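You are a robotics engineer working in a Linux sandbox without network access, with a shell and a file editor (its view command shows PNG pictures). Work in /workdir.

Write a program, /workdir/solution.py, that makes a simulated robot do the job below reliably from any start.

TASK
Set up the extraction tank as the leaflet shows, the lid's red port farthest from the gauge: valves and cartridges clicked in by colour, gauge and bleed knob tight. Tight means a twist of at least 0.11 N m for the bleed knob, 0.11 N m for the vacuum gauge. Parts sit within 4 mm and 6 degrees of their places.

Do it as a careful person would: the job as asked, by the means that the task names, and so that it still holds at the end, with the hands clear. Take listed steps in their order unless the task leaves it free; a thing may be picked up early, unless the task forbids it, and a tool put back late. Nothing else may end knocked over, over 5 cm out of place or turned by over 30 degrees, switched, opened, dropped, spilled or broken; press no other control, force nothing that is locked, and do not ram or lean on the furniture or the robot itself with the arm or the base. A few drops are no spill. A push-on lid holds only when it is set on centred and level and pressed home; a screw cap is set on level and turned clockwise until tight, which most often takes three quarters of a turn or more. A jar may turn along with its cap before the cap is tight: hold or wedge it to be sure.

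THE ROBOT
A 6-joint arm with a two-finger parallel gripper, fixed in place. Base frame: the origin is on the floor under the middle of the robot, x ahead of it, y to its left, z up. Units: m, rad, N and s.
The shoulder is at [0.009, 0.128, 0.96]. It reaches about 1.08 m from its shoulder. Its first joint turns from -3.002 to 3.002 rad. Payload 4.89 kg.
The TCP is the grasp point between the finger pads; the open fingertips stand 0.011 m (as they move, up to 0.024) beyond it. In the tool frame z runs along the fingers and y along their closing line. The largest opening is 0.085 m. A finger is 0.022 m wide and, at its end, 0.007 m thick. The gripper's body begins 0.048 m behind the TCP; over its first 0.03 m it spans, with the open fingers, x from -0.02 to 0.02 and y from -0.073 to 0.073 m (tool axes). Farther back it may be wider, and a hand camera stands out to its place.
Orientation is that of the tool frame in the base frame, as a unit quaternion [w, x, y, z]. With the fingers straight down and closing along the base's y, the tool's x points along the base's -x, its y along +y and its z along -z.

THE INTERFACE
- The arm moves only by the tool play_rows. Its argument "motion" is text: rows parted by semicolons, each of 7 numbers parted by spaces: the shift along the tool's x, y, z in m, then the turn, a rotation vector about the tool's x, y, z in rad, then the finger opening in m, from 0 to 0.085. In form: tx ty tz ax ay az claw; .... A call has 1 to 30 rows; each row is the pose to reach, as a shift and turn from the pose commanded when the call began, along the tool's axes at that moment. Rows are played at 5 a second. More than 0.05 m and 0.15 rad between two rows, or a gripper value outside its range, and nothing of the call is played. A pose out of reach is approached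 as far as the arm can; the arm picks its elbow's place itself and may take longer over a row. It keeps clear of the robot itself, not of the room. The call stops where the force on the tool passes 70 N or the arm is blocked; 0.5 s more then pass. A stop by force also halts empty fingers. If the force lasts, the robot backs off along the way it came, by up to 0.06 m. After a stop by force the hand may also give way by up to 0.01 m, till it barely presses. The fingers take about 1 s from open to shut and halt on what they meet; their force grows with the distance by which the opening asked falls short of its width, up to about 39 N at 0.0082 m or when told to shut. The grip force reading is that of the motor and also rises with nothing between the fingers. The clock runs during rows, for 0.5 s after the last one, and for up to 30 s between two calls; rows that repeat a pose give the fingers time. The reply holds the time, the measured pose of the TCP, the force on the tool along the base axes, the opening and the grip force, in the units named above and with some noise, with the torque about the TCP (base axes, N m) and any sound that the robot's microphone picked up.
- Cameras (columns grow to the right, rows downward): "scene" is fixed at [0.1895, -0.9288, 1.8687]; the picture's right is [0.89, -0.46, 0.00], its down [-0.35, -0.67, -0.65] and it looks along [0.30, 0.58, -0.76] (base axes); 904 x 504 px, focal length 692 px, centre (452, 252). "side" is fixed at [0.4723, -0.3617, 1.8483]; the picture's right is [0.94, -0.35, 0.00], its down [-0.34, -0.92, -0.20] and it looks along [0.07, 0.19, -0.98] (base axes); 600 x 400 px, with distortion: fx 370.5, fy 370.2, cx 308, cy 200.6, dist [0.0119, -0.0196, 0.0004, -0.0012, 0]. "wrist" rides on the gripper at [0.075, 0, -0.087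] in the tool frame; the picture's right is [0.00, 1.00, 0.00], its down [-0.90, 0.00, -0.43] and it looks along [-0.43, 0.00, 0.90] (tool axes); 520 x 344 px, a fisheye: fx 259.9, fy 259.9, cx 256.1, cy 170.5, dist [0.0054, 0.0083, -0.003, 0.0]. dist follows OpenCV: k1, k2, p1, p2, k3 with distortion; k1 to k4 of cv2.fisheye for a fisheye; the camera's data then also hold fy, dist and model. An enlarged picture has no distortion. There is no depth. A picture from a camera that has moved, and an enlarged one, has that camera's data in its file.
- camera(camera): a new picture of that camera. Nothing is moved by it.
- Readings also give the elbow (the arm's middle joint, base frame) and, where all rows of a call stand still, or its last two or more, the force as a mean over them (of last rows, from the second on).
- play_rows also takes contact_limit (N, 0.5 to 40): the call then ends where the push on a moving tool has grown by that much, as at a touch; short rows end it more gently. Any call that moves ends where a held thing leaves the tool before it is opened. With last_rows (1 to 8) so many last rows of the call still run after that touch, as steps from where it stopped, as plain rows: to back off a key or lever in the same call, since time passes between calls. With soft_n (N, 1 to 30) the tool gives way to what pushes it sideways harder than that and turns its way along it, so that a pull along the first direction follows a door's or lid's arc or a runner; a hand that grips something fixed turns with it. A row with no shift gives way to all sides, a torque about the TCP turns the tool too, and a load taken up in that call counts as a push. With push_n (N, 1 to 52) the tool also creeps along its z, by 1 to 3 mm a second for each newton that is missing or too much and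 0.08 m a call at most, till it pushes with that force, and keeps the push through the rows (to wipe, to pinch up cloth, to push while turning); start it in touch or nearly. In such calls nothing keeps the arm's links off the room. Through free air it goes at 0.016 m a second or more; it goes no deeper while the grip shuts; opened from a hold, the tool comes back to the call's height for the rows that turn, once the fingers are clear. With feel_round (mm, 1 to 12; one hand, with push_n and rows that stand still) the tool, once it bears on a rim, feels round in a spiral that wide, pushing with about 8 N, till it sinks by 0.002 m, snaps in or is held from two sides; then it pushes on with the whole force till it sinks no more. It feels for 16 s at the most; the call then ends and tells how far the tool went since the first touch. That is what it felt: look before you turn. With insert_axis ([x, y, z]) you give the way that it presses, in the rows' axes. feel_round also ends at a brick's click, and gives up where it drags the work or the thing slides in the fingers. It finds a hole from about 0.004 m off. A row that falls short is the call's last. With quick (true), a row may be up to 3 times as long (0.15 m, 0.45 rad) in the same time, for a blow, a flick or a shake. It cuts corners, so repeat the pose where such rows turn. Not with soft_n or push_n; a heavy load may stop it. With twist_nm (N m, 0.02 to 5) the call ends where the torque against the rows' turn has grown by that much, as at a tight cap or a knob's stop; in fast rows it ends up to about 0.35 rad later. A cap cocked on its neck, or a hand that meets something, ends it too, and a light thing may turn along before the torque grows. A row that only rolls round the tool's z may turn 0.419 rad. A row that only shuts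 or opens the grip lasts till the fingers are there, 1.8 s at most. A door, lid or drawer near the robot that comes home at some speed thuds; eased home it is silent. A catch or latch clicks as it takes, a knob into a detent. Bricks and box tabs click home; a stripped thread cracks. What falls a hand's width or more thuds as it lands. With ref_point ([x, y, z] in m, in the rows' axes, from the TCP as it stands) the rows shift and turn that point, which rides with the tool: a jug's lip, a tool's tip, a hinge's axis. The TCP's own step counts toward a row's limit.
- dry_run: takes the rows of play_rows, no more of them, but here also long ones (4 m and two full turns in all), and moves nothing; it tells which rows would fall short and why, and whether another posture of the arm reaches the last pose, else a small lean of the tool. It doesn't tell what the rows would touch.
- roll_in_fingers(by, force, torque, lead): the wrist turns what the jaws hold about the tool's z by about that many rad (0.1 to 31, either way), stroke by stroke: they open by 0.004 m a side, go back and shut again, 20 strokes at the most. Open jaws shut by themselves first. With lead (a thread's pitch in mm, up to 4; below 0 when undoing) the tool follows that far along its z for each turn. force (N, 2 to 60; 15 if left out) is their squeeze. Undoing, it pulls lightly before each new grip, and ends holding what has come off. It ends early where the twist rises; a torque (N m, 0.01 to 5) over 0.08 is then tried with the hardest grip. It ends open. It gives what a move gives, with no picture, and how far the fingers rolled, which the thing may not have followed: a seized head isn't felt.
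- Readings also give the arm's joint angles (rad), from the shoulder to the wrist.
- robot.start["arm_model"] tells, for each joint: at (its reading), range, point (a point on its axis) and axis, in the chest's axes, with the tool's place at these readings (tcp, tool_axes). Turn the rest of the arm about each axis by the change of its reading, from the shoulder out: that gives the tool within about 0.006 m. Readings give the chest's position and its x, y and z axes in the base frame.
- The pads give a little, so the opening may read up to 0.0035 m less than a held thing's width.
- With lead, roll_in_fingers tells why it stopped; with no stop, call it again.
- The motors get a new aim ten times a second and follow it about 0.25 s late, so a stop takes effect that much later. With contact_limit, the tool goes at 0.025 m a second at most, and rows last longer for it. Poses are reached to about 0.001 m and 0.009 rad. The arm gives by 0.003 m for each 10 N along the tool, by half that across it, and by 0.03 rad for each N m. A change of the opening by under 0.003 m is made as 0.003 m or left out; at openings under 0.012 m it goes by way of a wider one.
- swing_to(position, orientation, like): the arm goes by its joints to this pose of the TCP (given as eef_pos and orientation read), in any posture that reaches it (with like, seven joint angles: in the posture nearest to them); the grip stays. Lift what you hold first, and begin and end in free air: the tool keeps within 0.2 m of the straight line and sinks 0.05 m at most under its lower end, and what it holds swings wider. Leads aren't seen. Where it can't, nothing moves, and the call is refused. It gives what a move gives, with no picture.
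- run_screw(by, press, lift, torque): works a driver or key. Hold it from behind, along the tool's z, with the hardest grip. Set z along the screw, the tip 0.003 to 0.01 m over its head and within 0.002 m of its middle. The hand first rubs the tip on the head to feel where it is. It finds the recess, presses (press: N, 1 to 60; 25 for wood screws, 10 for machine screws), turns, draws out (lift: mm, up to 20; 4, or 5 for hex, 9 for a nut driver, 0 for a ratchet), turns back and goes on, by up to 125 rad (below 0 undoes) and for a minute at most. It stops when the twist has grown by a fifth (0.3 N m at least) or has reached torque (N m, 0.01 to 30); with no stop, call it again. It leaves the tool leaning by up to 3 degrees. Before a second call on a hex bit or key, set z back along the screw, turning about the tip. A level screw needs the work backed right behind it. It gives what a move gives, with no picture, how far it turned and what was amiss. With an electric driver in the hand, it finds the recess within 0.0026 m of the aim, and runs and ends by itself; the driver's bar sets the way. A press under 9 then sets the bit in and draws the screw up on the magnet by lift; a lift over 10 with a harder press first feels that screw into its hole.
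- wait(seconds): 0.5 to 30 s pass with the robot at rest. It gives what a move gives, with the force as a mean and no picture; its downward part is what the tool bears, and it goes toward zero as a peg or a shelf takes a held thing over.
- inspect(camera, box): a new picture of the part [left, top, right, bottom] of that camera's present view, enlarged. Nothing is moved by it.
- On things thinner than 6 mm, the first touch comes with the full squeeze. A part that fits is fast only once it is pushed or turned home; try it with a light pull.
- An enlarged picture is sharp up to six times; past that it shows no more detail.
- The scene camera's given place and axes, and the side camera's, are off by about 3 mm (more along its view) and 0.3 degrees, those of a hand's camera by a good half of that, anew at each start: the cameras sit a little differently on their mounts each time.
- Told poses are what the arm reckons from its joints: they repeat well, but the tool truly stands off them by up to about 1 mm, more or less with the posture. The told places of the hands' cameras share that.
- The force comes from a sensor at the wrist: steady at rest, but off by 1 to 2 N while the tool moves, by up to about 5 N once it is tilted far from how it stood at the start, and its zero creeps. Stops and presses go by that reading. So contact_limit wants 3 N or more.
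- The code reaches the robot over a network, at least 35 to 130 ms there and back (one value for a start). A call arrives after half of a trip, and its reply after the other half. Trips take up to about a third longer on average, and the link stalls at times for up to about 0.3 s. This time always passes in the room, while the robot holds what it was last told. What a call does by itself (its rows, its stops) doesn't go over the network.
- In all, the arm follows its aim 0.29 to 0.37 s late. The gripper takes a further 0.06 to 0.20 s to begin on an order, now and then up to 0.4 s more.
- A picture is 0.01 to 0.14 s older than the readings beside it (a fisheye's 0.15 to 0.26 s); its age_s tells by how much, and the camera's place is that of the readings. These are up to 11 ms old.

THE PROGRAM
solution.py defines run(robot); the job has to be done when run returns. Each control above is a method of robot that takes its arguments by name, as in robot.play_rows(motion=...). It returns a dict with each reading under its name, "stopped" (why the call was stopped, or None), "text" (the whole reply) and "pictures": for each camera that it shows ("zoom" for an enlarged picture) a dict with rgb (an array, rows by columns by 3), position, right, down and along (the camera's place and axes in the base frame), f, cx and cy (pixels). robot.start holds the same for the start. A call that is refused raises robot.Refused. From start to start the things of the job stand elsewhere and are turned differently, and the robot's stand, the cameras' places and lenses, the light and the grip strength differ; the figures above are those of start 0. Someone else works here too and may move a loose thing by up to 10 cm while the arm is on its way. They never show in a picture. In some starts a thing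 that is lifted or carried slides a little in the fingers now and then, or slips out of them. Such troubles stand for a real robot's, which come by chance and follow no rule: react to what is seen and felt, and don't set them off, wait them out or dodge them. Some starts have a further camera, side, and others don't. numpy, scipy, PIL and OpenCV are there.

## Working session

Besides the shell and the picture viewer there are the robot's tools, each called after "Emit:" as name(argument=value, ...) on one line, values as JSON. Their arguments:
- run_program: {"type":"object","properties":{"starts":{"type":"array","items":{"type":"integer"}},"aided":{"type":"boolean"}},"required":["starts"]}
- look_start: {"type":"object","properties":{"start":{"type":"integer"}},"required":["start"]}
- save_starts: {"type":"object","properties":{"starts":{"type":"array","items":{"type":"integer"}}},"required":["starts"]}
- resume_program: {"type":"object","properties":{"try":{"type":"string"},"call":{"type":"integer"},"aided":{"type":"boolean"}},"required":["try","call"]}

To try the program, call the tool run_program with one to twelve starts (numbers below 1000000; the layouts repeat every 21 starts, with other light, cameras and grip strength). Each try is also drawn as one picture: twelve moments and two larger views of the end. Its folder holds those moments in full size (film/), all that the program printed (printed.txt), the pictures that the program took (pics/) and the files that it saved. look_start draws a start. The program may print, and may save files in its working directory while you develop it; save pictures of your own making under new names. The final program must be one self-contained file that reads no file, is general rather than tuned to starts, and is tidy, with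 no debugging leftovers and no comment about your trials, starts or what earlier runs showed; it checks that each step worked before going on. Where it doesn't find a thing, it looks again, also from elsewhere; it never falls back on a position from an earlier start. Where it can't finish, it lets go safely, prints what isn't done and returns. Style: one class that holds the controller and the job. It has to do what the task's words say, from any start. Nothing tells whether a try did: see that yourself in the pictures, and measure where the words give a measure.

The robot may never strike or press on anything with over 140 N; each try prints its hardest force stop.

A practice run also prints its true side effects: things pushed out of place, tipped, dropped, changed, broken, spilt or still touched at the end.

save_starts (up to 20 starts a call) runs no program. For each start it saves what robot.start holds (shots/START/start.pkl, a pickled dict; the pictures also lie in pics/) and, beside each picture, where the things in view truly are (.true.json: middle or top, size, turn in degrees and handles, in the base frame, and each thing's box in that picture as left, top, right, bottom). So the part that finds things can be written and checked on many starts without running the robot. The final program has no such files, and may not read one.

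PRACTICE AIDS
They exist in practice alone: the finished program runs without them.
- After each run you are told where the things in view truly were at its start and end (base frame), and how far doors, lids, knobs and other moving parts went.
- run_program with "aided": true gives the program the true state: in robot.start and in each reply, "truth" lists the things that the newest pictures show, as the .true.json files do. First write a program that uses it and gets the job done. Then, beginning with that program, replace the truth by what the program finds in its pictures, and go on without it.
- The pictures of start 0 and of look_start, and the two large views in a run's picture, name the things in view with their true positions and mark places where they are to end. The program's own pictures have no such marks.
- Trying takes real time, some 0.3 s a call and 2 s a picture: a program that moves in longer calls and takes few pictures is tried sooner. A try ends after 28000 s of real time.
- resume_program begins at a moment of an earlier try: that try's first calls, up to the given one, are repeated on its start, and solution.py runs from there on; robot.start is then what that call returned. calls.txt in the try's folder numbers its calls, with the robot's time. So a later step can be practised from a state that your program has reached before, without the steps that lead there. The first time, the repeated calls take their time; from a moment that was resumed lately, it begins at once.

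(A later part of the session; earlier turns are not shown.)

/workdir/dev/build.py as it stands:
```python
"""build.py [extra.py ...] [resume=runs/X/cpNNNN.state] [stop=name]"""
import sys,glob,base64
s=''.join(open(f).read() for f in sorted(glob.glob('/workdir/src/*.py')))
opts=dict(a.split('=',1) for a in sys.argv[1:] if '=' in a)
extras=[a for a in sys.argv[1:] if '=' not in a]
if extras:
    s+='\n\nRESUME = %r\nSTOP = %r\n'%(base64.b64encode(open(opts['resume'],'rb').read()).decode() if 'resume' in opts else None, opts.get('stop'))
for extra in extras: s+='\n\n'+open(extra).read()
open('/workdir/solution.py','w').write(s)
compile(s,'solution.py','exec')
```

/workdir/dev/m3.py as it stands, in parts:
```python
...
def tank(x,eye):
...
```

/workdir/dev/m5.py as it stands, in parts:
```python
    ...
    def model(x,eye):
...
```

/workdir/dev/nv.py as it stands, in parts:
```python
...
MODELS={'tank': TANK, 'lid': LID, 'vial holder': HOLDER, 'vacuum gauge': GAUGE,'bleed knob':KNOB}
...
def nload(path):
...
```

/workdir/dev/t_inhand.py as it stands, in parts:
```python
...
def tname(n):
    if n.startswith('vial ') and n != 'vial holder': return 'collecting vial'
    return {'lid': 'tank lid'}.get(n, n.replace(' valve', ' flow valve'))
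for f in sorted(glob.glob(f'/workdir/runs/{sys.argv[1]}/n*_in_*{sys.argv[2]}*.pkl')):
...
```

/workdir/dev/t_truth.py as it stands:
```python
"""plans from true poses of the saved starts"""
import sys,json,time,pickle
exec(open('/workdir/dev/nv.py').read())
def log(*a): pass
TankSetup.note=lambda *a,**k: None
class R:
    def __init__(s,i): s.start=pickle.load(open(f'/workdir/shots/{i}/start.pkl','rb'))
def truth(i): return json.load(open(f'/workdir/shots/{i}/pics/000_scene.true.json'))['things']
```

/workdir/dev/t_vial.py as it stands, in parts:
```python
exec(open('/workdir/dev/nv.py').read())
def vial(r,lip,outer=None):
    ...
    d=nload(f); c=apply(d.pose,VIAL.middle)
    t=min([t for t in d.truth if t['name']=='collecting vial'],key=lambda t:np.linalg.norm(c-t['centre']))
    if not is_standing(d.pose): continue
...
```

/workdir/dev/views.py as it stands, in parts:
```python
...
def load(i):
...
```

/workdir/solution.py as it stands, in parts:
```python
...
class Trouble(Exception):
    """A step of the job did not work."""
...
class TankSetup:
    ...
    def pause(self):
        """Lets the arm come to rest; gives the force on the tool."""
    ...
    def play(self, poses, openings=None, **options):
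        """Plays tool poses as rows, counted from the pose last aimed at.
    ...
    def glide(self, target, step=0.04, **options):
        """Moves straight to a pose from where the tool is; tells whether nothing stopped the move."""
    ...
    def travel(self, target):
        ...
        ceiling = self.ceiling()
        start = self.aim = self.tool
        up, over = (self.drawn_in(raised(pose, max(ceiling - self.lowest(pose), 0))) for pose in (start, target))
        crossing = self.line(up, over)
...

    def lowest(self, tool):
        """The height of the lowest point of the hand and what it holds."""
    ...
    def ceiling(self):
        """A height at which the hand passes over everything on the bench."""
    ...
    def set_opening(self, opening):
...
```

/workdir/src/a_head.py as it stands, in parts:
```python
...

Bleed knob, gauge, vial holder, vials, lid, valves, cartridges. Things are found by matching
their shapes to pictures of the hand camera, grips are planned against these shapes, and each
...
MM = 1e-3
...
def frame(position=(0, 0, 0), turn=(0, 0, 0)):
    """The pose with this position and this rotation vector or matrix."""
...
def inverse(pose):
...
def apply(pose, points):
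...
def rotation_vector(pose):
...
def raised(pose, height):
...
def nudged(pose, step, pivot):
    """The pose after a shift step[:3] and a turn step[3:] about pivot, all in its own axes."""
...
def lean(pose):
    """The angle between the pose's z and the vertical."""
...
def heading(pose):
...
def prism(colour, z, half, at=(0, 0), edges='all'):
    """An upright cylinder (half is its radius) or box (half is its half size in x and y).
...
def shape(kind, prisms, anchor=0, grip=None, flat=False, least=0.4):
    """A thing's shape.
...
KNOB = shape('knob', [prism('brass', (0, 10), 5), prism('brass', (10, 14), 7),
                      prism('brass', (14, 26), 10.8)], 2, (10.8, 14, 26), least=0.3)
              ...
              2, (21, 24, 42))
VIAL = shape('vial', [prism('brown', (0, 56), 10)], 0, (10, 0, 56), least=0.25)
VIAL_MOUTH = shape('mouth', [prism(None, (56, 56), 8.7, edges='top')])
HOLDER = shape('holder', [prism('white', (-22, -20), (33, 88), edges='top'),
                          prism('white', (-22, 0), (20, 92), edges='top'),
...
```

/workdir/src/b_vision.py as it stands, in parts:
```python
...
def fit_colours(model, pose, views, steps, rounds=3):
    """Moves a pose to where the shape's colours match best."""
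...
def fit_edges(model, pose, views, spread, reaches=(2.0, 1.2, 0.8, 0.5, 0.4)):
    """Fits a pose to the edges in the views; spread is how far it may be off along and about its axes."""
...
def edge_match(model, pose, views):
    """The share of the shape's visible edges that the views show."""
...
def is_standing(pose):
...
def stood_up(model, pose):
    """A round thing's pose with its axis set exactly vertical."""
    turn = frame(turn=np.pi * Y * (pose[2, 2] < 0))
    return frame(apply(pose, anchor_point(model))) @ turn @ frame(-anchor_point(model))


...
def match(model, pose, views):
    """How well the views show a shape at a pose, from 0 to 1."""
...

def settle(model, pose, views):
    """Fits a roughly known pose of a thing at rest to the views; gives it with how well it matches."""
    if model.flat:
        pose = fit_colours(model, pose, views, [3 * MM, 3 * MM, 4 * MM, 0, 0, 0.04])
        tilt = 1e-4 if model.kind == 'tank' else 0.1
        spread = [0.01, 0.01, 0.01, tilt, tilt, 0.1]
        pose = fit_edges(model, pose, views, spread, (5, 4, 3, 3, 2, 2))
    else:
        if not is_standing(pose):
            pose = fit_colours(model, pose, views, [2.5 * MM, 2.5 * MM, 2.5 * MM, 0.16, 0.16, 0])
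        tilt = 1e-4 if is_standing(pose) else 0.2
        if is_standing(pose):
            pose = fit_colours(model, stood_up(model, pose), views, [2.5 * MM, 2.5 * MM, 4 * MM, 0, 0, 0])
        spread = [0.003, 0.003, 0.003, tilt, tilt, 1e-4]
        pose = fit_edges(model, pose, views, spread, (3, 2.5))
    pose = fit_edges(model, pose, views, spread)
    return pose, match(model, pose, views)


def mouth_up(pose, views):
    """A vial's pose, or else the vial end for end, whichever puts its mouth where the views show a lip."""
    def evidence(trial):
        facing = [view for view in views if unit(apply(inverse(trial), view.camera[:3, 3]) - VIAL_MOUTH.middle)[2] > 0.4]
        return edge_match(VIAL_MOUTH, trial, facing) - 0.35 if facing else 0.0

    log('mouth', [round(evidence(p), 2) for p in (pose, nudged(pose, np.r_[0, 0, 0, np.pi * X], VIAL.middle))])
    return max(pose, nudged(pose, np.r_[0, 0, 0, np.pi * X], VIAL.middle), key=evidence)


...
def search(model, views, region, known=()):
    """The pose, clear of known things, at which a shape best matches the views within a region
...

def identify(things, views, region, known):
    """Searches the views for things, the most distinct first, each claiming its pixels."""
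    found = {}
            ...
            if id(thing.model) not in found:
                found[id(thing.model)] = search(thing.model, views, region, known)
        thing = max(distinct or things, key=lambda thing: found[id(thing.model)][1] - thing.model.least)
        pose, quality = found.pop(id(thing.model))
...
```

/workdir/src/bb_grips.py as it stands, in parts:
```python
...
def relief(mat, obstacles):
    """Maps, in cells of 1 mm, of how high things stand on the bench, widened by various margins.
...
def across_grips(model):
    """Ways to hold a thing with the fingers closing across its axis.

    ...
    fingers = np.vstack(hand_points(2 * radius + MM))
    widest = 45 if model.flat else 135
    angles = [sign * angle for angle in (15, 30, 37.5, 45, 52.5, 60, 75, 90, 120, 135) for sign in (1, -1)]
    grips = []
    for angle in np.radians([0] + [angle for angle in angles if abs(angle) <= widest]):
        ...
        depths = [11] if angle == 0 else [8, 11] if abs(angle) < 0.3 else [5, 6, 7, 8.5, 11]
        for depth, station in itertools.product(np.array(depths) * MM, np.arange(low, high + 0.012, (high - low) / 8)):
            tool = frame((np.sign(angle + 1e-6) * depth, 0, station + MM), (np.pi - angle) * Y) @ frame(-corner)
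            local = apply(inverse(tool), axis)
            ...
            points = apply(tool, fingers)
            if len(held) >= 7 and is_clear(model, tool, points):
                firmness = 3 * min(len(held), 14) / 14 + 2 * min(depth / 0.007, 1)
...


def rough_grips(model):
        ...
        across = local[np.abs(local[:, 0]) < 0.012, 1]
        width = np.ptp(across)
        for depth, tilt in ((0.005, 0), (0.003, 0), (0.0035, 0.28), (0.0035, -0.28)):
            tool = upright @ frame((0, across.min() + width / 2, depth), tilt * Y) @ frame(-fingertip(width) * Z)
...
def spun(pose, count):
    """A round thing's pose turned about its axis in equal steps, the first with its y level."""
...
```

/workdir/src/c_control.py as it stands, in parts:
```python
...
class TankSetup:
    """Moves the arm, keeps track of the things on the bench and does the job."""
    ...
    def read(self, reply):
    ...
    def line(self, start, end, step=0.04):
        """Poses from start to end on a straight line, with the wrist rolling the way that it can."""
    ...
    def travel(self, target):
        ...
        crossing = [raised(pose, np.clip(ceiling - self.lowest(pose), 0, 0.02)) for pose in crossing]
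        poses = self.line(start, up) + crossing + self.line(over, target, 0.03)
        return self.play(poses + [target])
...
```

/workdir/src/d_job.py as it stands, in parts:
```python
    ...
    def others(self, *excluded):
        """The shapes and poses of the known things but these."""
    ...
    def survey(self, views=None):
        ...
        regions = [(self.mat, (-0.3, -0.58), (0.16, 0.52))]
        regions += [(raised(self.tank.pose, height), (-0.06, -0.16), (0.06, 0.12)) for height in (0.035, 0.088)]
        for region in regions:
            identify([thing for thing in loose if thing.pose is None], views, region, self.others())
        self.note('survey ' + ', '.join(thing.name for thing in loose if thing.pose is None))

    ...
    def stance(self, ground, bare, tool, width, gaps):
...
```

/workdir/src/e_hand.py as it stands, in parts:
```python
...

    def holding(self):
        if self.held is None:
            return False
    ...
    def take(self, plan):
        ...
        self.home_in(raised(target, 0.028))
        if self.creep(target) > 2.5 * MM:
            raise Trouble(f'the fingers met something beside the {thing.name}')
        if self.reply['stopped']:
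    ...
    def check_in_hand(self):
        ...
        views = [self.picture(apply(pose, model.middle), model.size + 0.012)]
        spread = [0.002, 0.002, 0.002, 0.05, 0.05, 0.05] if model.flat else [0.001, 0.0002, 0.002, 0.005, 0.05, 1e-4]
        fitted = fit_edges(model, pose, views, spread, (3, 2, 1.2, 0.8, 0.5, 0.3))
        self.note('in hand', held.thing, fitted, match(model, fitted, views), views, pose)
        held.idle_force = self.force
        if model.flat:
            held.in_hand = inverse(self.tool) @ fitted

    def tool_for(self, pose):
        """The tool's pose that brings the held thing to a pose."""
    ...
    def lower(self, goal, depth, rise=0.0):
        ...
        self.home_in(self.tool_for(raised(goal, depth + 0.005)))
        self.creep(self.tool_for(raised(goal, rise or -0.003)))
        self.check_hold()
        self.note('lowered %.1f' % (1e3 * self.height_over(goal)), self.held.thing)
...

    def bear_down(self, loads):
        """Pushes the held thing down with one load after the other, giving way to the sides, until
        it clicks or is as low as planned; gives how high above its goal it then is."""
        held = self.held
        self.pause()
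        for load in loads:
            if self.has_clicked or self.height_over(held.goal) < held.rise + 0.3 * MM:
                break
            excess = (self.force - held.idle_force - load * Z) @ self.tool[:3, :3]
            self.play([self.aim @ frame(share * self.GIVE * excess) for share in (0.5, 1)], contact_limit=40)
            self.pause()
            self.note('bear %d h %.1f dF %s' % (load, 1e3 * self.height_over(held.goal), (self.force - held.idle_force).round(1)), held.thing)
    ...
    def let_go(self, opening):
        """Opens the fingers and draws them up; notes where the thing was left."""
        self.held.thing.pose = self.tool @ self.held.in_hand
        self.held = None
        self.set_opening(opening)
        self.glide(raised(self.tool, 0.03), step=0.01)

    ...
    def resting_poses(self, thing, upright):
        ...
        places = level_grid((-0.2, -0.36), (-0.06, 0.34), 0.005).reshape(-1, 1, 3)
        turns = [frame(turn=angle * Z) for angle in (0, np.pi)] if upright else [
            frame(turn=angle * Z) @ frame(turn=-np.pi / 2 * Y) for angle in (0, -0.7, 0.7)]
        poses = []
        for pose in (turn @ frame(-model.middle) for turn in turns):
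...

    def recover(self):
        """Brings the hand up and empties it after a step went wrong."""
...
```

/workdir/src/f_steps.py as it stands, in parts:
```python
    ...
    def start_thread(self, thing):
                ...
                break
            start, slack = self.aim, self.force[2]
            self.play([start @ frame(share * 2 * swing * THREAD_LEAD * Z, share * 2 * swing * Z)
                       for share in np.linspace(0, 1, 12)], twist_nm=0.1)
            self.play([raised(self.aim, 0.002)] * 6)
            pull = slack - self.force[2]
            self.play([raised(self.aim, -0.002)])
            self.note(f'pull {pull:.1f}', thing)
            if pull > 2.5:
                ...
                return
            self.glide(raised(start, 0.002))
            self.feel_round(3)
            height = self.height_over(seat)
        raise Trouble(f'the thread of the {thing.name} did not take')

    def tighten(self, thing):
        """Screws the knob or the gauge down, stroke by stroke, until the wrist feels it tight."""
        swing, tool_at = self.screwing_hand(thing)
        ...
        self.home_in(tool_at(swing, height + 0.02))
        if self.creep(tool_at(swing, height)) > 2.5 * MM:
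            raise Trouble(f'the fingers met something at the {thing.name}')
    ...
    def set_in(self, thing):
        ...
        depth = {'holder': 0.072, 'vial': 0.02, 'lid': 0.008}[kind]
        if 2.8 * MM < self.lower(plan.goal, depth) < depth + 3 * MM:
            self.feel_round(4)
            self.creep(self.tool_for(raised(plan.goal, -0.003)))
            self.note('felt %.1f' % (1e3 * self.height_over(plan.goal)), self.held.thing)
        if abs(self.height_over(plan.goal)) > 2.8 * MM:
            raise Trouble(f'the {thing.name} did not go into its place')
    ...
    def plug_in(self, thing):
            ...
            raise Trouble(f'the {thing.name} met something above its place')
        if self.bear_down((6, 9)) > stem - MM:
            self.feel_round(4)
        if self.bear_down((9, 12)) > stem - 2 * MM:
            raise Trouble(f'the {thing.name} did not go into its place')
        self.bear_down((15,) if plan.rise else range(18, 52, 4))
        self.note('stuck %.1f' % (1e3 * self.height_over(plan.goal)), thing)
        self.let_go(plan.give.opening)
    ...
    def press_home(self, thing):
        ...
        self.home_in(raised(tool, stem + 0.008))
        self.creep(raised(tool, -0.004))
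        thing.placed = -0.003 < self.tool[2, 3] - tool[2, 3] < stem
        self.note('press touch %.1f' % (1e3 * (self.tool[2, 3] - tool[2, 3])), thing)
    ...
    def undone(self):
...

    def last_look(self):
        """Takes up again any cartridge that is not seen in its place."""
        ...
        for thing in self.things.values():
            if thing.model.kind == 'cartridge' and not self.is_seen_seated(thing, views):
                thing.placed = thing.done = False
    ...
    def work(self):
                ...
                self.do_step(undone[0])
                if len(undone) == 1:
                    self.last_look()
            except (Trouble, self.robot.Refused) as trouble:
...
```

```bash
cd /workdir; python3 - <<'EOF'
import re
p='src/a_head.py'; s=open(p).read()
s=s.replace("""VIAL = shape('vial', [prism('brown', (0, 56), 10)], 0, (10, 0, 56), least=0.25)
VIAL_MOUTH = shape('mouth', [prism(None, (56, 56), 8.7, edges='top')])
""","""VIAL_MOUTH = shape('mouth', [prism('brown', (56, 56), 8.7, edges='top')])
VIAL = shape('vial', [prism(None, (0, 1.5), 9, edges='none'), prism('brown', (1.5, 56), 10), VIAL_MOUTH.anchor],
             1, (10, 0, 56), least=0.25)
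""")
open(p,'w').write(s)
EOF
cat > dev/t_inhand2.py <<'EOF'
exec(open('/workdir/dev/nv.py').read())
def tname(n):
    if n.startswith('vial ') and n != 'vial holder': return 'collecting vial'
    return n.replace(' valve', ' flow valve')
rng=np.random.default_rng(0)
def tight(m,pose,views): return fit_edges(m,pose,views,[5e-4,2e-4,7e-4,0.003,0.007,1e-4],(1.5,1,0.6,0.4))
def wide(m,pose,views,colours=True):
    if colours: pose=fit_colours(m,pose,views,[2*MM,0,2*MM,0,0,0],2)
    return fit_edges(m,pose,views,[0.002,2e-4,0.003,0.005,0.05,1e-4],(3,2,1.2,0.8,0.5,0.3))
def both(m,pose,views,margin):
    a,b=tight(m,pose,views),wide(m,pose,views)
    return b if match(m,b,views)>match(m,a,views)+margin else a
out={}
for f in sorted(glob.glob('/workdir/runs/026_*/n*_in_*.pkl')):
    d=nload(f); m=d.model
    if m.flat or not is_standing(d.before): continue
    T=[t for t in d.truth if t['name']==tname(d.name)]
    if not T: continue
    t=min(T,key=lambda t:np.linalg.norm(apply(d.before,m.middle)-t['centre']))
    slid=d.before@frame(np.array([rng.uniform(-3,3),0,rng.uniform(-5,5)])*MM)
    for tag,p0 in (('as is',d.before),('slid',slid)):
        a,b=tight(m,p0,d.views),wide(m,p0,d.views); qa,qb=match(m,a,d.views),match(m,b,d.views)
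        for k,p in dict(pred=p0,tight=a,wide=b,both=b if qb>qa+0.06 else a).items():
            e=(apply(p,m.middle)-t['centre'])@d.before[:3,:3]*1e3
            out.setdefault((m.kind,tag,k),[]).append(np.r_[e[0],e[2],np.degrees(rotation_vector(inverse(d.before)@p))[1]])
for k,v in sorted(out.items()):
    v=np.array(v); print(k,len(v),'rms x,z,rot',np.sqrt((v**2).mean(0)),'max',np.abs(v).max(0))
EOF
python3 dev/t_inhand2.py
```

```text
('cartridge', 'as is', 'both') 39 rms x,z,rot [0.72 1.1  0.91] max [2.03 2.32 3.94]
('cartridge', 'as is', 'pred') 39 rms x,z,rot [0.79 0.85 0.  ] max [1.99 1.87 0.  ]
('cartridge', 'as is', 'tight') 39 rms x,z,rot [0.7  1.09 0.38] max [2.02 2.79 1.24]
('cartridge', 'as is', 'wide') 39 rms x,z,rot [12.17  2.88  1.45] max [35.9  11.56  4.04]
('cartridge', 'slid', 'both') 39 rms x,z,rot [6.12 4.17 1.34] max [26.68 19.07  4.3 ]
('cartridge', 'slid', 'pred') 39 rms x,z,rot [1.93 3.11 0.  ] max [4.63 5.64 0.  ]
('cartridge', 'slid', 'tight') 39 rms x,z,rot [1.92 3.09 0.27] max [4.29 5.89 0.68]
('cartridge', 'slid', 'wide') 39 rms x,z,rot [12.12  6.27  1.78] max [35.02 27.28  6.04]
('gauge', 'as is', 'both') 10 rms x,z,rot [0.56 0.4  0.23] max [1.01 0.98 0.57]
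('gauge', 'as is', 'pred') 10 rms x,z,rot [0.82 1.04 0.  ] max [1.83 1.7  0.  ]
('gauge', 'as is', 'tight') 10 rms x,z,rot [0.57 0.59 0.29] max [1.01 1.4  0.81]
('gauge', 'as is', 'wide') 10 rms x,z,rot [0.66 0.45 0.4 ] max [1.27 1.26 0.58]
('gauge', 'slid', 'both') 10 rms x,z,rot [0.61 0.4  0.37] max [1.31 0.98 0.57]
('gauge', 'slid', 'pred') 10 rms x,z,rot [2.29 2.44 0.  ] max [4.59 5.49 0.  ]
('gauge', 'slid', 'tight') 10 rms x,z,rot [1.71 2.53 0.35] max [3.98 5.85 0.96]
('gauge', 'slid', 'wide') 10 rms x,z,rot [0.66 0.44 0.4 ] max [1.31 1.23 0.57]
('knob', 'as is', 'both') 9 rms x,z,rot [0.66 0.66 0.24] max [1.09 1.48 0.37]
('knob', 'as is', 'pred') 9 rms x,z,rot [0.86 0.76 0.  ] max [1.45 1.3  0.  ]
('knob', 'as is', 'tight') 9 rms x,z,rot [0.66 0.66 0.24] max [1.09 1.48 0.37]
('knob', 'as is', 'wide') 9 rms x,z,rot [0.81 0.99 0.18] max [1.28 1.86 0.31]
('knob', 'slid', 'both') 9 rms x,z,rot [0.86 1.2  0.22] max [1.62 2.7  0.44]
('knob', 'slid', 'pred') 9 rms x,z,rot [2.04 2.97 0.  ] max [4.06 4.72 0.  ]
('knob', 'slid', 'tight') 9 rms x,z,rot [1.9  2.47 0.26] max [3.78 5.11 0.71]
('knob', 'slid', 'wide') 9 rms x,z,rot [0.84 1.02 0.2 ] max [1.29 1.96 0.44]
('valve', 'as is', 'both') 40 rms x,z,rot [0.7  0.6  0.55] max [1.63 1.53 2.68]
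('valve', 'as is', 'pred') 40 rms x,z,rot [0.84 0.66 0.  ] max [2.3  1.56 0.  ]
('valve', 'as is', 'tight') 40 rms x,z,rot [0.73 0.61 0.34] max [1.63 1.53 0.7 ]
('valve', 'as is', 'wide') 40 rms x,z,rot [5.86 3.53 1.29] max [34.43 12.87  3.69]
('valve', 'slid', 'both') 40 rms x,z,rot [2.32 5.45 1.53] max [ 8.49 29.11  5.24]
('valve', 'slid', 'pred') 40 rms x,z,rot [1.94 3.11 0.  ] max [4.15 5.83 0.  ]
('valve', 'slid', 'tight') 40 rms x,z,rot [1.91 2.8  0.18] max [4.77 6.07 0.52]
('valve', 'slid', 'wide') 40 rms x,z,rot [2.8  5.48 1.69] max [ 8.49 29.11  5.24]
('vial', 'as is', 'both') 37 rms x,z,rot [0.96 0.68 0.34] max [3.62 2.61 1.63]
('vial', 'as is', 'pred') 37 rms x,z,rot [0.89 0.85 0.  ] max [2.04 2.26 0.  ]
('vial', 'as is', 'tight') 37 rms x,z,rot [0.76 0.56 0.23] max [1.73 1.27 0.52]
('vial', 'as is', 'wide') 37 rms x,z,rot [7.29 7.32 1.33] max [24.43 26.54  3.5 ]
('vial', 'slid', 'both') 37 rms x,z,rot [3.45 3.71 0.87] max [ 9.83 10.75  2.36]
('vial', 'slid', 'pred') 37 rms x,z,rot [2.3  3.23 0.  ] max [4.33 4.9  0.  ]
('vial', 'slid', 'tight') 37 rms x,z,rot [1.86 2.97 0.34] max [3.89 4.83 0.86]
('vial', 'slid', 'wide') 37 rms x,z,rot [7.85 7.91 1.42] max [21.02 23.44  3.44]
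```

```bash
cd /workdir; python3 - <<'EOF'
s=open('dev/t_inhand2.py').read()
s=s.replace("""def wide(m,pose,views,colours=True):
    if colours: pose=fit_colours(m,pose,views,[2*MM,0,2*MM,0,0,0],2)
    return fit_edges(m,pose,views,[0.002,2e-4,0.003,0.005,0.05,1e-4],(3,2,1.2,0.8,0.5,0.3))
""","""def wide(m,pose,views):
    c=[fit_edges(m,pose@frame((x*MM,0,z*MM)),views,[1e-3,2e-4,1e-3,0.003,0.015,1e-4],(2,1.2,0.7,0.4)) for x in (-2.5,0,2.5) for z in (-4,0,4)]
    return max(c,key=lambda p:match(m,p,views)-10*np.linalg.norm(apply(p,m.middle)-apply(pose,m.middle)))
""").replace("qa+0.06","qa+0.08")
open('dev/t_inhand2.py','w').write(s)
EOF
python3 dev/t_inhand2.py | grep -v -E "pred|knob|gauge"
```

```text
('cartridge', 'as is', 'both') 39 rms x,z,rot [0.7  1.15 0.46] max [2.03 2.79 1.51]
('cartridge', 'as is', 'tight') 39 rms x,z,rot [0.7  1.09 0.38] max [2.02 2.79 1.24]
('cartridge', 'as is', 'wide') 39 rms x,z,rot [0.83 1.38 0.67] max [2.27 3.84 1.72]
('cartridge', 'slid', 'both') 39 rms x,z,rot [1.2  2.27 0.75] max [4.56 6.88 1.99]
('cartridge', 'slid', 'tight') 39 rms x,z,rot [1.92 3.09 0.27] max [4.29 5.89 0.68]
('cartridge', 'slid', 'wide') 39 rms x,z,rot [1.24 1.97 0.8 ] max [4.56 6.88 1.99]
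('valve', 'as is', 'both') 40 rms x,z,rot [0.72 0.61 0.36] max [1.63 1.53 0.7 ]
('valve', 'as is', 'tight') 40 rms x,z,rot [0.73 0.61 0.34] max [1.63 1.53 0.7 ]
('valve', 'as is', 'wide') 40 rms x,z,rot [1.01 0.94 0.86] max [2.97 2.02 2.47]
('valve', 'slid', 'both') 40 rms x,z,rot [1.43 1.11 0.8 ] max [5.74 2.49 2.15]
('valve', 'slid', 'tight') 40 rms x,z,rot [1.91 2.8  0.18] max [4.77 6.07 0.52]
('valve', 'slid', 'wide') 40 rms x,z,rot [1.38 1.11 0.82] max [5.74 2.24 2.15]
('vial', 'as is', 'both') 37 rms x,z,rot [0.72 0.5  0.31] max [1.73 1.11 1.08]
('vial', 'as is', 'tight') 37 rms x,z,rot [0.76 0.56 0.23] max [1.73 1.27 0.52]
('vial', 'as is', 'wide') 37 rms x,z,rot [0.73 0.55 0.31] max [1.75 1.16 1.08]
('vial', 'slid', 'both') 37 rms x,z,rot [0.93 0.88 0.3 ] max [3.01 3.18 0.63]
('vial', 'slid', 'tight') 37 rms x,z,rot [1.86 2.97 0.34] max [3.89 4.83 0.86]
('vial', 'slid', 'wide') 37 rms x,z,rot [0.79 0.71 0.36] max [2.05 3.52 1.1 ]
```

```bash
cd /workdir; cat > dev/t_tilt.py <<'EOF'
exec(open('/workdir/dev/nv.py').read())
def free(m,pose,views):
    pose=fit_colours(m,pose,views,[2*MM,2*MM,2*MM,0.12,0.12,0])
    spread=[0.003,0.003,0.003,0.2,0.2,1e-4]
    pose=fit_edges(m,pose,views,spread,(3,2.5)); pose=fit_edges(m,pose,views,spread)
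    return pose,match(m,pose,views)
for f in sorted(glob.glob('/workdir/runs/026_*/n*_examine_*.pkl')):
    d=Record(**pickle.load(open(f,'rb')))
    if MODELS[d.name].flat or not is_standing(d.pose): continue
    d=nload(f); m=d.model
    p,q=settle(m,d.pose,d.views); p2,q2=free(m,p,d.views)
    print(f.split('/')[-2][9:]+':'+f.split('/')[-1][1:4],m.kind[:4],'%.2f %+.2f %.0f'%(q,q2-q,np.degrees(lean(p2))),end=' | ')
EOF
python3 dev/t_tilt.py
```

```text
1:001 knob 0.59 +0.00 0 | 1:005 gaug 0.77 -0.01 0 | 1:014 vial 0.59 +0.00 0 | 1:020 vial 0.53 +0.01 0 | 1:026 vial 0.50 +0.01 0 | 1:032 vial 0.49 +0.00 0 | 1:043 valv 0.77 -0.00 0 | 12:001 knob 0.49 -0.00 1 | 12:005 gaug 0.74 +0.02 1 | 12:018 vial 0.42 -0.01 1 | 12:024 vial 0.40 +0.01 0 | 12:030 vial 0.36 -0.00 0 | 12:032 vial 0.34 +0.00 0 | 12:034 vial 0.37 +0.01 1 | 12:040 vial 0.33 +0.01 1 | 12:042 vial 0.35 +0.03 1 | 12:053 valv 0.81 -0.00 0 | 12:075 valv 0.77 +0.01 1 | 12:099 cart 0.56 +0.22 16 | 12:103 cart 0.05 -0.01 21 | 14:001 knob 0.41 -0.00 0 | 14:005 gaug 0.77 -0.02 1 | 14:014 vial 0.55 -0.01 0 | 14:020 vial 0.55 -0.00 0 | 14:026 vial 0.48 -0.02 2 | 14:032 vial 0.51 +0.00 0 | 14:046 valv 0.69 +0.00 0 | 15:001 knob 0.45 +0.00 1 | 15:005 gaug 0.75 +0.00 0 | 15:014 vial 0.38 -0.01 3 | 15:020 vial 0.34 +0.00 3 | 15:026 vial 0.42 +0.00 0 | 15:035 vial 0.40 -0.00 0 | 15:046 valv 0.75 -0.00 0 | 15:050 valv 0.76 -0.00 1 | 15:102 cart 0.71 +0.00 0 | 15:105 cart 0.68 -0.00 0 | 17:001 knob 0.55 -0.00 1 | 17:011 gaug 0.70 -0.00 1 | 17:020 vial 0.41 +0.03 1 | 17:026 vial 0.52 -0.01 1 | 17:032 vial 0.43 +0.01 0 | 17:038 vial 0.40 +0.02 1 | 2:001 knob 0.55 -0.00 0 | 2:005 gaug 0.80 +0.00 0 | 2:014 vial 0.46 +0.01 0 | 2:020 vial 0.46 -0.00 0 | 2:026 vial 0.47 -0.00 0 | 2:032 vial 0.46 -0.00 2 | 2:043 valv 0.80 -0.00 0 | 2:047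 valv 0.66 +0.01 0 | 2:051 valv 0.85 +0.00 0 | 2:065 cart 0.73 +0.01 0 | 3:001 knob 0.48 -0.01 0 | 3:005 gaug 0.74 +0.01 1 | 3:014 vial 0.53 +0.00 0 | 3:020 vial 0.49 +0.00 0 | 3:026 vial 0.45 -0.00 1 | 3:032 vial 0.42 +0.02 0 | 3:043 valv 0.79 +0.00 0 | 3:047 valv 0.77 +0.01 0 | 3:051 valv 0.80 -0.00 0 | 3:059 cart 0.78 -0.00 0 | 4:001 knob 0.60 +0.00 1 | 4:005 gaug 0.72 +0.03 2 | 4:014 vial 0.50 +0.00 0 | 4:020 vial 0.42 +0.04 1 | 4:026 vial 0.43 +0.00 2 | 4:032 vial 0.45 +0.02 0 | 4:043 valv 0.80 +0.00 0 | 4:047 valv 0.79 -0.00 0 | 4:062 cart 0.77 +0.01 0 | 5:001 knob 0.37 +0.01 1 | 5:005 gaug 0.64 +0.00 1 | 5:014 vial 0.41 -0.01 0 | 5:020 vial 0.46 +0.01 0 | 5:026 vial 0.44 +0.02 1 | 5:032 vial 0.48 +0.00 0 | 5:043 valv 0.66 +0.00 1 | 7:001 knob 0.60 +0.01 180 | 7:003 knob 0.57 -0.00 180 | 7:005 knob 0.60 +0.01 179 | 7:007 knob 0.57 +0.00 180 | 7:009 knob 0.60 +0.01 180 | 
```

```bash
cd /workdir; python3 - <<'EOF'
def sub(p,a,b,n=1):
    s=open(p).read(); assert s.count(a)==n,(p,a,s.count(a)); open(p,'w').write(s.replace(a,b))
# vision
sub('src/b_vision.py','''def settle(model, pose, views):
    """Fits a roughly known pose of a thing at rest to the views; gives it with how well it matches."""
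    if model.flat:
        pose = fit_colours(model, pose, views, [3 * MM, 3 * MM, 4 * MM, 0, 0, 0.04])
        tilt = 1e-4 if model.kind == 'tank' else 0.1
        spread = [0.01, 0.01, 0.01, tilt, tilt, 0.1]
        pose = fit_edges(model, pose, views, spread, (5, 4, 3, 3, 2, 2))
    else:
        if not is_standing(pose):
            pose = fit_colours(model, pose, views, [2.5 * MM, 2.5 * MM, 2.5 * MM, 0.16, 0.16, 0])
        tilt = 1e-4 if is_standing(pose) else 0.2
        if is_standing(pose):
            pose = fit_colours(model, stood_up(model, pose), views, [2.5 * MM, 2.5 * MM, 4 * MM, 0, 0, 0])
        spread = [0.003, 0.003, 0.003, tilt, tilt, 1e-4]
        pose = fit_edges(model, pose, views, spread, (3, 2.5))
    pose = fit_edges(model, pose, views, spread)
    return pose, match(model, pose, views)
''','''def fit(model, pose, views, may_tilt):
    """Fits a pose by colours and then by edges; gives it with how well it matches."""
    tilt = 0.16 * may_tilt + 1e-4
    if model.flat:
        steps, spread = [3 * MM, 3 * MM, 4 * MM, 0, 0, 0.04], [0.01, 0.01, 0.01, tilt, tilt, 0.1]
    else:
        steps, spread = [2.5 * MM, 2.5 * MM, 3 * MM, *[0.16 * may_tilt] * 2, 0], [0.003, 0.003, 0.003, tilt, tilt, 1e-4]
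    pose = fit_colours(model, pose, views, steps)
    pose = fit_edges(model, pose, views, spread, (5, 4, 3, 3, 2, 2) if model.flat else (3, 2.5))
    pose = fit_edges(model, pose, views, spread)
    return pose, match(model, pose, views)


def settle(model, pose, views):
    """Fits a roughly known pose of a thing at rest, taking it to stand straight unless it clearly doesn't."""
    if not is_standing(pose):
        leaning = fit(model, pose, views, True)
        if not is_standing(leaning[0]):
            return leaning
        pose = leaning[0]
    straight = fit(model, stood_up(model, pose), views, False)
    if model.kind == 'tank':
        return straight
    leaning = fit(model, pose if model.flat else straight[0], views, True)
    return leaning if leaning[1] > straight[1] + 0.05 else straight
''')
sub('src/b_vision.py','''    """A round thing's pose with its axis set exactly vertical."""
    turn = frame(turn=np.pi * Y * (pose[2, 2] < 0))
''','''    """A thing's pose with its z set exactly vertical."""
    turn = frame(turn=heading(pose) * Z) @ frame(turn=np.pi * X * (pose[2, 2] < 0))
''')
sub('src/b_vision.py','''        return edge_match(VIAL_MOUTH, trial, facing) - 0.35 if facing else 0.0

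    log('mouth', [round(evidence(p), 2) for p in (pose, nudged(pose, np.r_[0, 0, 0, np.pi * X], VIAL.middle))])
    return max(pose, nudged(pose, np.r_[0, 0, 0, np.pi * X], VIAL.middle), key=evidence)
''','''        return edge_match(VIAL_MOUTH, trial, facing) - (0.2 if is_standing(trial) else 0.3) if facing else 0.0

    poses = [settle(VIAL, nudged(pose, np.r_[0, 0, 0, turn * X], VIAL.middle), views)[0] for turn in (0, np.pi)]
    log('mouth', [round(float(evidence(p)), 2) for p in poses])
    return max(poses, key=evidence)
''')
sub('src/b_vision.py','''def identify(things, views, region, known):
    """Searches the views for things, the most distinct first, each claiming its pixels."""''','''def identify(things, views, regions, known):
    """Searches some regions for things, the most distinct first, each claiming its pixels."""''')
sub('src/b_vision.py','''                found[id(thing.model)] = search(thing.model, views, region, known)
''','''                found[id(thing.model)] = max((search(thing.model, views, region, known) for region in regions),
                                             key=lambda pair: pair[1])
''')
sub('src/d_job.py','''        regions += [(raised(self.tank.pose, height), (-0.06, -0.16), (0.06, 0.12)) for height in (0.035, 0.088)]
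        for region in regions:
            identify([thing for thing in loose if thing.pose is None], views, region, self.others())
''','''        if self.surveys > 1:
            levels = (0.035, 0.088) if self.lid.placed else (0.035,)
            regions += [(raised(self.tank.pose, level), (-0.06, -0.16), (0.06, 0.12)) for level in levels]
        identify(loose, views, regions, self.others())
''')
# grips
sub('src/bb_grips.py','''    widest = 45 if model.flat else 135
    angles = [sign * angle for angle in (15, 30, 37.5, 45, 52.5, 60, 75, 90, 120, 135) for sign in (1, -1)]
''','''    widest = 45 if model.flat else 150
    angles = [sign * angle for angle in (15, 30, 37.5, 45, 52.5, 60, 75, 90, 120, 135, 150) for sign in (1, -1)]
''')
sub('src/bb_grips.py','''        for depth, station in itertools.product(np.array(depths) * MM, np.arange(low, high + 0.012, (high - low) / 8)):
''','''        is_obtuse = abs(angle) > 2
        stations = np.arange(low, high + 0.012, (high - low) / 8) - 0.012 * is_obtuse
        for depth, station in itertools.product(np.array(depths) * MM, stations):
''')
sub('src/bb_grips.py','if len(held) >= 7 and is_clear','if len(held) >= (4 if is_obtuse else 7) and is_clear')
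sub('src/bb_grips.py','''        width = np.ptp(across)
        for depth''','''        if (width := np.ptp(across)) > 0.079:
            continue
        for depth''')
# control
sub('src/c_control.py','self.line(over, target, 0.03)','self.line(over, target, 0.012)')
EOF
cat > /tmp/t1.py <<'EOF'
exec(open('/workdir/dev/t_truth.py').read())
d=nload('026_start7:1')
job=TankSetup(R(7)); job.mat=d.mat
for n,(p,pl) in d.things.items(): job.things[n].pose=p; job.things[n].placed=pl
for name in ('bleed knob','vacuum gauge','red valve','red cartridge','vial 1'):
    k=job.things[name]; old=k.pose; job.things['bleed knob'].pose=None
    k.pose=frame((*d.pose[:2,3],0.740+k.model.corners[:,2].max()),np.pi*X)
    g=across_grips(k.model); t=time.time()
    for up in (True,False):
        p=job.plan(k,job.resting_poses(k,up),g)
        print(name,up,p and (round(np.degrees(p.grip.angle)),round(p.grip.firmness,1),round(p.merit,1),[round(np.degrees(np.arccos(-s.tool[2,2]))) for s in (p.take,p.give)]),round(time.time()-t,1))
    k.pose=old
EOF
python3 /tmp/t1.py
```

```text
bleed knob True None 2.3
bleed knob False None 3.9
vacuum gauge True None 3.1
vacuum gauge False None 5.8
red valve True None 2.9
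red valve False None 5.0
red cartridge True None 5.2
red cartridge False (-120, np.float64(3.9), np.float64(6.7), [60, 30]) 9.8
vial 1 True None 5.2
vial 1 False None 9.8
```

```bash
cd /workdir; grep -c "def fit(" src/b_vision.py; grep -n "is_obtuse" src/bb_grips.py | head -3; cat > /tmp/t1.py <<'EOF'
exec(open('/workdir/dev/t_truth.py').read())
import collections
d=nload('026_start7:1')
job=TankSetup(R(7)); job.mat=d.mat
for n,(p,pl) in d.things.items(): job.things[n].pose=p; job.things[n].placed=pl
k=job.things['bleed knob']; k.pose=d.pose
bare,taking=relief(job.mat,job.others(k)),relief(job.mat,job.others())
goals=job.resting_poses(k,False)
c=collections.Counter()
for g in across_grips(KNOB):
    if abs(g.angle)<2: continue
    t=any(job.stance(taking,bare,p@g.tool,g.width,(0.004,)) for p in spun(k.pose,24))
    v=any(job.stance(bare,bare,p@g.tool,g.width,(0.004,)) for e in goals for p in spun(e,2))
    c[(round(np.degrees(g.angle)),t,v)]+=1
print(sorted(c.items()))
EOF
python3 /tmp/t1.py
```

```text
1
65:        is_obtuse = abs(angle) > 2
66:        stations = np.arange(low, high + 0.012, (high - low) / 8) - 0.012 * is_obtuse
72:            if len(held) >= (4 if is_obtuse else 7) and is_clear(model, tool, points):
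[((-150, False, False), 45), ((-150, True, False), 4), ((-135, False, False), 56), ((-135, True, False), 2), ((-120, False, False), 17), ((-120, False, True), 55), ((120, False, False), 65), ((120, True, False), 7), ((135, False, False), 56), ((135, True, False), 2), ((150, False, False), 45), ((150, True, False), 4)]
```

```bash
cd /workdir; python3 - <<'EOF'
def sub(p,a,b,n=1):
    s=open(p).read(); assert s.count(a)==n,(p,a,s.count(a)); open(p,'w').write(s.replace(a,b))
sub('src/e_hand.py','''        turns = [frame(turn=angle * Z) for angle in (0, np.pi)] if upright else [
            frame(turn=angle * Z) @ frame(turn=-np.pi / 2 * Y) for angle in (0, -0.7, 0.7)]
''','''        is_on_its_head = thing.pose is not None and thing.pose[2, 2] < -0.8
        headings = (0, np.pi) if upright else (0, -0.7, 0.7) + (-1.6, 1.6, np.pi) * bool(is_on_its_head)
        turns = [frame(turn=angle * Z) @ frame(turn=(0 if upright else -np.pi / 2) * Y) for angle in headings]
''')
EOF
cat > /tmp/t1.py <<'EOF'
exec(open('/workdir/dev/t_truth.py').read())
d=nload('026_start7:1')
job=TankSetup(R(7)); job.mat=d.mat
for n,(p,pl) in d.things.items(): job.things[n].pose=p; job.things[n].placed=pl
for name in ('bleed knob','vacuum gauge','red valve','red cartridge','vial 1'):
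    k=job.things[name]; old=k.pose; job.things['bleed knob'].pose=None
    k.pose=frame((*d.pose[:2,3],0.740+k.model.corners[:,2].max()),np.pi*X)
    g=across_grips(k.model); t=time.time()
    for step in range(3):
        for up in (True,False):
            p=job.plan(k,job.resting_poses(k,up),g)
            if p: break
        print(name,step,up,p and (round(np.degrees(p.grip.angle)),round(float(p.grip.firmness),1),round(float(p.merit),1),[round(np.degrees(np.arccos(-s.tool[2,2]))) for s in (p.take,p.give)],p.goal[:3,2].round(1)),round(time.time()-t,1))
        if not p or up: break
        k.pose=p.goal
    k.pose=old
EOF
python3 /tmp/t1.py
```

```text
bleed knob 0 False (120, 2.9, 7.3, [60, 30], array([ 1.,  0., -0.])) 3.8
bleed knob 1 False (75, 4.6, 11.1, [15, 15], array([-0.8,  0.6,  0. ])) 7.6
bleed knob 2 True (-45, 4.6, 8.9, [45, 45], array([ 0., -0.,  1.])) 17.9
vacuum gauge 0 False (135, 4.4, 9.1, [45, 45], array([ 1.,  0., -0.])) 5.4
vacuum gauge 1 False (90, 5.0, 11.7, [0, 0], array([-0.8,  0.6,  0. ])) 10.9
vacuum gauge 2 True (-45, 5.0, 9.4, [45, 45], array([ 0., -0.,  1.])) 28.2
red valve 0 False (135, 3.3, 8.0, [45, 45], array([ 1.,  0., -0.])) 4.5
red valve 1 False (90, 5.0, 11.7, [0, 0], array([-0.8,  0.6,  0. ])) 7.0
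red valve 2 True (-45, 5.0, 9.4, [45, 45], array([ 0., -0.,  1.])) 15.8
red cartridge 0 False (135, 5.0, 9.7, [45, 45], array([ 1.,  0., -0.])) 8.2
red cartridge 1 False (90, 5.0, 11.7, [0, 0], array([-0.8,  0.6,  0. ])) 11.1
red cartridge 2 True (-45, 5.0, 8.4, [45, 45], array([ 0., -0.,  1.])) 19.0
vial 1 0 False (135, 5.0, 9.7, [45, 45], array([ 1.,  0., -0.])) 8.3
vial 1 1 False (90, 5.0, 11.7, [0, 0], array([-0.8,  0.6,  0. ])) 11.6
vial 1 2 True (-45, 5.0, 9.4, [45, 45], array([ 0., -0.,  1.])) 21.5
```

```bash
cd /workdir; python3 - <<'EOF'
def sub(p,a,b,n=1):
    s=open(p).read(); assert s.count(a)==n,(p,a,s.count(a)); open(p,'w').write(s.replace(a,b))
E='src/e_hand.py'
sub(E,'''    def holding(self):
''','''    def descend(self, target):
        """Creeps down to a pose, going on after a stop until the tool is there or gets no further."""
        left = self.creep(target)
        while left > 4.5 * MM:
            before, left = left, self.creep(target)
            if left > before - MM:
                break
        return left

    def ease_off(self):
        """Stops pushing."""
        self.play([self.tool] * 2)

    def holding(self):
''')
sub(E,'''        if self.creep(target) > 2.5 * MM:
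            raise Trouble(f'the fingers met something beside''','''        if self.descend(target) > 2.5 * MM and self.creep(target) > 2.5 * MM:
            raise Trouble(f'the fingers met something beside''')
sub(E,'''        spread = [0.002, 0.002, 0.002, 0.05, 0.05, 0.05] if model.flat else [0.001, 0.0002, 0.002, 0.005, 0.05, 1e-4]
        fitted = fit_edges(model, pose, views, spread, (3, 2, 1.2, 0.8, 0.5, 0.3))
        self.note('in hand', held.thing, fitted, match(model, fitted, views), views, pose)
        held.idle_force = self.force
        if model.flat:
            held.in_hand = inverse(self.tool) @ fitted
''','''        held.idle_force = self.force
        fitted = pose if held.grip.angle is None else fit_held(model, pose, views)
        self.note('in hand', held.thing, fitted, match(model, fitted, views), views, pose)
        held.in_hand = inverse(self.tool) @ fitted
''')
sub('src/b_vision.py','''def mouth_up(pose, views):''','''def fit_held(model, pose, views):
    """Fits the pose of a thing that may have slid in the fingers, which close along its y if it is round."""
    if model.flat:
        return fit_edges(model, pose, views, [0.002, 0.002, 0.002, 0.05, 0.05, 0.05], (3, 2, 1.2, 0.8, 0.5, 0.3))
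    fits = [fit_edges(model, pose @ frame((x * MM, 0, z * MM)), views, [7e-4, 2e-4, 8e-4, 0.003, 0.01, 1e-4],
                      (1.5, 1, 0.6, 0.4)) for x in (0, -2.5, 2.5) for z in (0, -4, 4)]
    return max(fits, key=lambda trial: match(model, trial, views)
               - 25 * np.linalg.norm(apply(trial, model.middle) - apply(pose, model.middle)))


def mouth_up(pose, views):''')
sub(E,'''        self.creep(self.tool_for(raised(goal, rise or -0.003)))
''','''        self.descend(self.tool_for(raised(goal, rise or -0.003)))
''')
sub(E,'''    def bear_down(self, loads):
        """Pushes the held thing down with one load after the other, giving way to the sides, until
        it clicks or is as low as planned; gives how high above its goal it then is."""
        held = self.held
        self.pause()
        for load in loads:
            if self.has_clicked or self.height_over(held.goal) < held.rise + 0.3 * MM:
                break
            excess = (self.force - held.idle_force - load * Z) @ self.tool[:3, :3]
            self.play([self.aim @ frame(share * self.GIVE * excess) for share in (0.5, 1)], contact_limit=40)
''','''    def bear_down(self, loads, gives_way=True):
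        """Pushes the held thing down with one load after the other, until it clicks or is as low as
        planned; gives how high above its goal it then is.

        The hand either gives way to the sides, or keeps its line so that the thing can't tip over.
        """
        held = self.held
        self.pause()
        start = self.tool
        for load in loads:
            if self.has_clicked or self.height_over(held.goal) < held.rise + 0.3 * MM:
                break
            axes = self.tool[:3, :3]
            shift = axes @ (self.GIVE * ((self.force - held.idle_force - load * Z) @ axes))
            if not gives_way:
                shift[:2] = start[:2, 3] - self.tool[:2, 3]
            self.play([frame(share * shift) @ self.aim for share in (0.5, 1)], contact_limit=40)
''')
sub(E,'''        self.held.thing.pose = self.tool @ self.held.in_hand
        self.held = None
        self.set_opening(opening)
''','''        self.ease_off()
        self.held.thing.pose = self.tool @ self.held.in_hand
        self.held = None
        self.set_opening(opening)
''')
s=open(E).read(); i=s.index('    def recover(self):')
s=s[:i]+'''    def put_away(self):
        """Sets the held thing down on a free spot that suits its grip, or else where it came from."""
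        held, thing = self.held, self.held.thing
        self.ease_off()
        if self.creep(raised(self.tool, 0.025), 8) > 5 * MM:
            raise Trouble(f'the {thing.name} did not come up')
        goals = self.resting_poses(thing, True) if thing.model.kind not in ('valve', 'cartridge') else []
        if not thing.model.flat:
            goals = [pose for goal in goals + self.resting_poses(thing, False) for pose in spun(goal, 72)]
        bare = relief(self.mat, self.others(thing))
        stances = [self.stance(bare, bare, self.tool_for(goal), held.grip.width, (0.003, 0.005)) for goal in goals]
        held.give = max(filter(None, stances), key=lambda stance: stance.merit, default=held.take)
        self.set_down(held.give.tool @ held.in_hand)

    def recover(self):
        """Empties the hand and brings it up after a step went wrong."""
        if self.held and self.held.thing.pose is None and self.width > 0.0025:
            with contextlib.suppress(Trouble):
                self.put_away()
        if self.holding():
            self.let_go(self.held.give.opening)
        elif self.held:
            self.held = None
            self.set_opening(min(self.width + 0.013, self.WIDE))
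        self.glide(raised(self.tool, max(self.ceiling() - self.lowest(self.tool), 0.01)), step=0.01)
'''
open(E,'w').write(s)

F='src/f_steps.py'
sub(F,'''        if model.flat:
            pose, quality = settle(model, thing.pose, views)
        else:''','''        if model.flat:
            pose, quality = settle(model, seat @ frame(turn=np.pi * Z * (thing.pose[:3, 0] @ seat[:3, 0] < 0)), views)
        else:''')
sub(F,'''            start, slack = self.aim, self.force[2]
''','''            start = self.aim
''')
sub(F,'''            self.play([raised(self.aim, 0.002)] * 6)
            pull = slack - self.force[2]
            self.play([raised(self.aim, -0.002)])
''','''            self.play([raised(self.aim, 0.0025)] * 6)
            pull = plan.idle_force[2] - self.force[2]
            self.play([raised(self.aim, -0.0025)] * 3)
''')
sub(F,'''            self.glide(raised(start, 0.002))
            self.feel_round(3)
            height = self.height_over(seat)
''','''            self.glide(raised(start, 0.002))
            self.feel_round(2)
            self.ease_off()
            self.glide(raised(self.tool, 0.001))
            self.creep(raised(self.tool, -0.012))
            height = self.height_over(seat)
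''')
sub(F,'''        if self.creep(tool_at(swing, height)) > 2.5 * MM:''','''        if self.descend(tool_at(swing, height)) > 4.5 * MM:''')
sub(F,'''        if 2.8 * MM < self.lower(plan.goal, depth) < depth + 3 * MM:
            self.feel_round(4)
            self.creep(self.tool_for(raised(plan.goal, -0.003)))
''','''        margin = min(0.45 * depth, 0.007)
        if margin < self.lower(plan.goal, depth) < depth + 4 * MM:
            self.feel_round(4)
            self.descend(self.tool_for(raised(plan.goal, -0.003)))
''')
sub(F,'if abs(self.height_over(plan.goal)) > 2.8 * MM:','if self.height_over(plan.goal) > margin:')
sub(F,'''        if self.bear_down((6, 9)) > stem - MM:
            self.feel_round(4)
        if self.bear_down((9, 12)) > stem - 2 * MM:
            raise Trouble(f'the {thing.name} did not go into its place')
        self.bear_down((15,) if plan.rise else range(18, 52, 4))
''','''        entered = 0.017 if thing.model.kind == 'valve' else 0.0082
        if self.bear_down((6, 9)) > entered:
            self.feel_round(4)
        self.bear_down((9, 12))
        if self.bear_down((15,), gives_way=False) > entered:
            raise Trouble(f'the {thing.name} did not go into its place')
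        if not plan.rise:
            self.bear_down(range(20, 60, 4), gives_way=False)
''')
sub(F,'''        self.creep(raised(tool, -0.004))
''','''        self.descend(raised(tool, -0.004))
''')
sub(F,'''            if thing.model.kind == 'cartridge' and not self.is_seen_seated(thing, views):''','''            if thing.model.kind == 'cartridge' and thing.done and not self.is_seen_seated(thing, views):''')
sub(F,'''                if len(undone) == 1:
''','''                if len(undone) == 1 or undone[0].model.kind == 'cartridge' and not self.has_clicked:
''')
s=open(F).read().replace('def last_look(','def look_at_cartridges(').replace('self.last_look()','self.look_at_cartridges()'); open(F,'w').write(s)
EOF
cat dev/both.sh; ls dev; python3 dev/build.py dev/notes.py && python3 -m pyflakes solution.py 2>/dev/null | head
```

```text
cd /workdir; python3 dev/build.py; cd dev; export OMP_NUM_THREADS=1 OPENBLAS_NUM_THREADS=1; (python3 $1 0 1 2 3 5 > /tmp/a.txt 2>&1 & python3 $1 7 10 14 15 17 > /tmp/b.txt 2>&1; wait); cat /tmp/a.txt /tmp/b.txt
base.py
both.sh
build.py
cal0.pkl
cal1.pkl
cal10.pkl
cal14.pkl
cal15.pkl
cal17.pkl
cal2.pkl
cal3.pkl
cal5.npy
cal5.pkl
cal7.pkl
collect.py
crops.py
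dbg.py
lg.sh
m1.py
m2.py
m3.py
m4.py
m5.py
mats.pkl
meas.py
mont.py
notes.py
nv.py
poses1.pkl
t_bear.py
t_cal.py
t_det.py
t_inhand.py
t_inhand2.py
t_mat.py
t_mat2.py
t_plan.py
t_rand.py
t_range.py
t_tilt.py
t_truth.py
t_vial.py
tl.sh
views.py
x1.py
x2.py
x3.py
```

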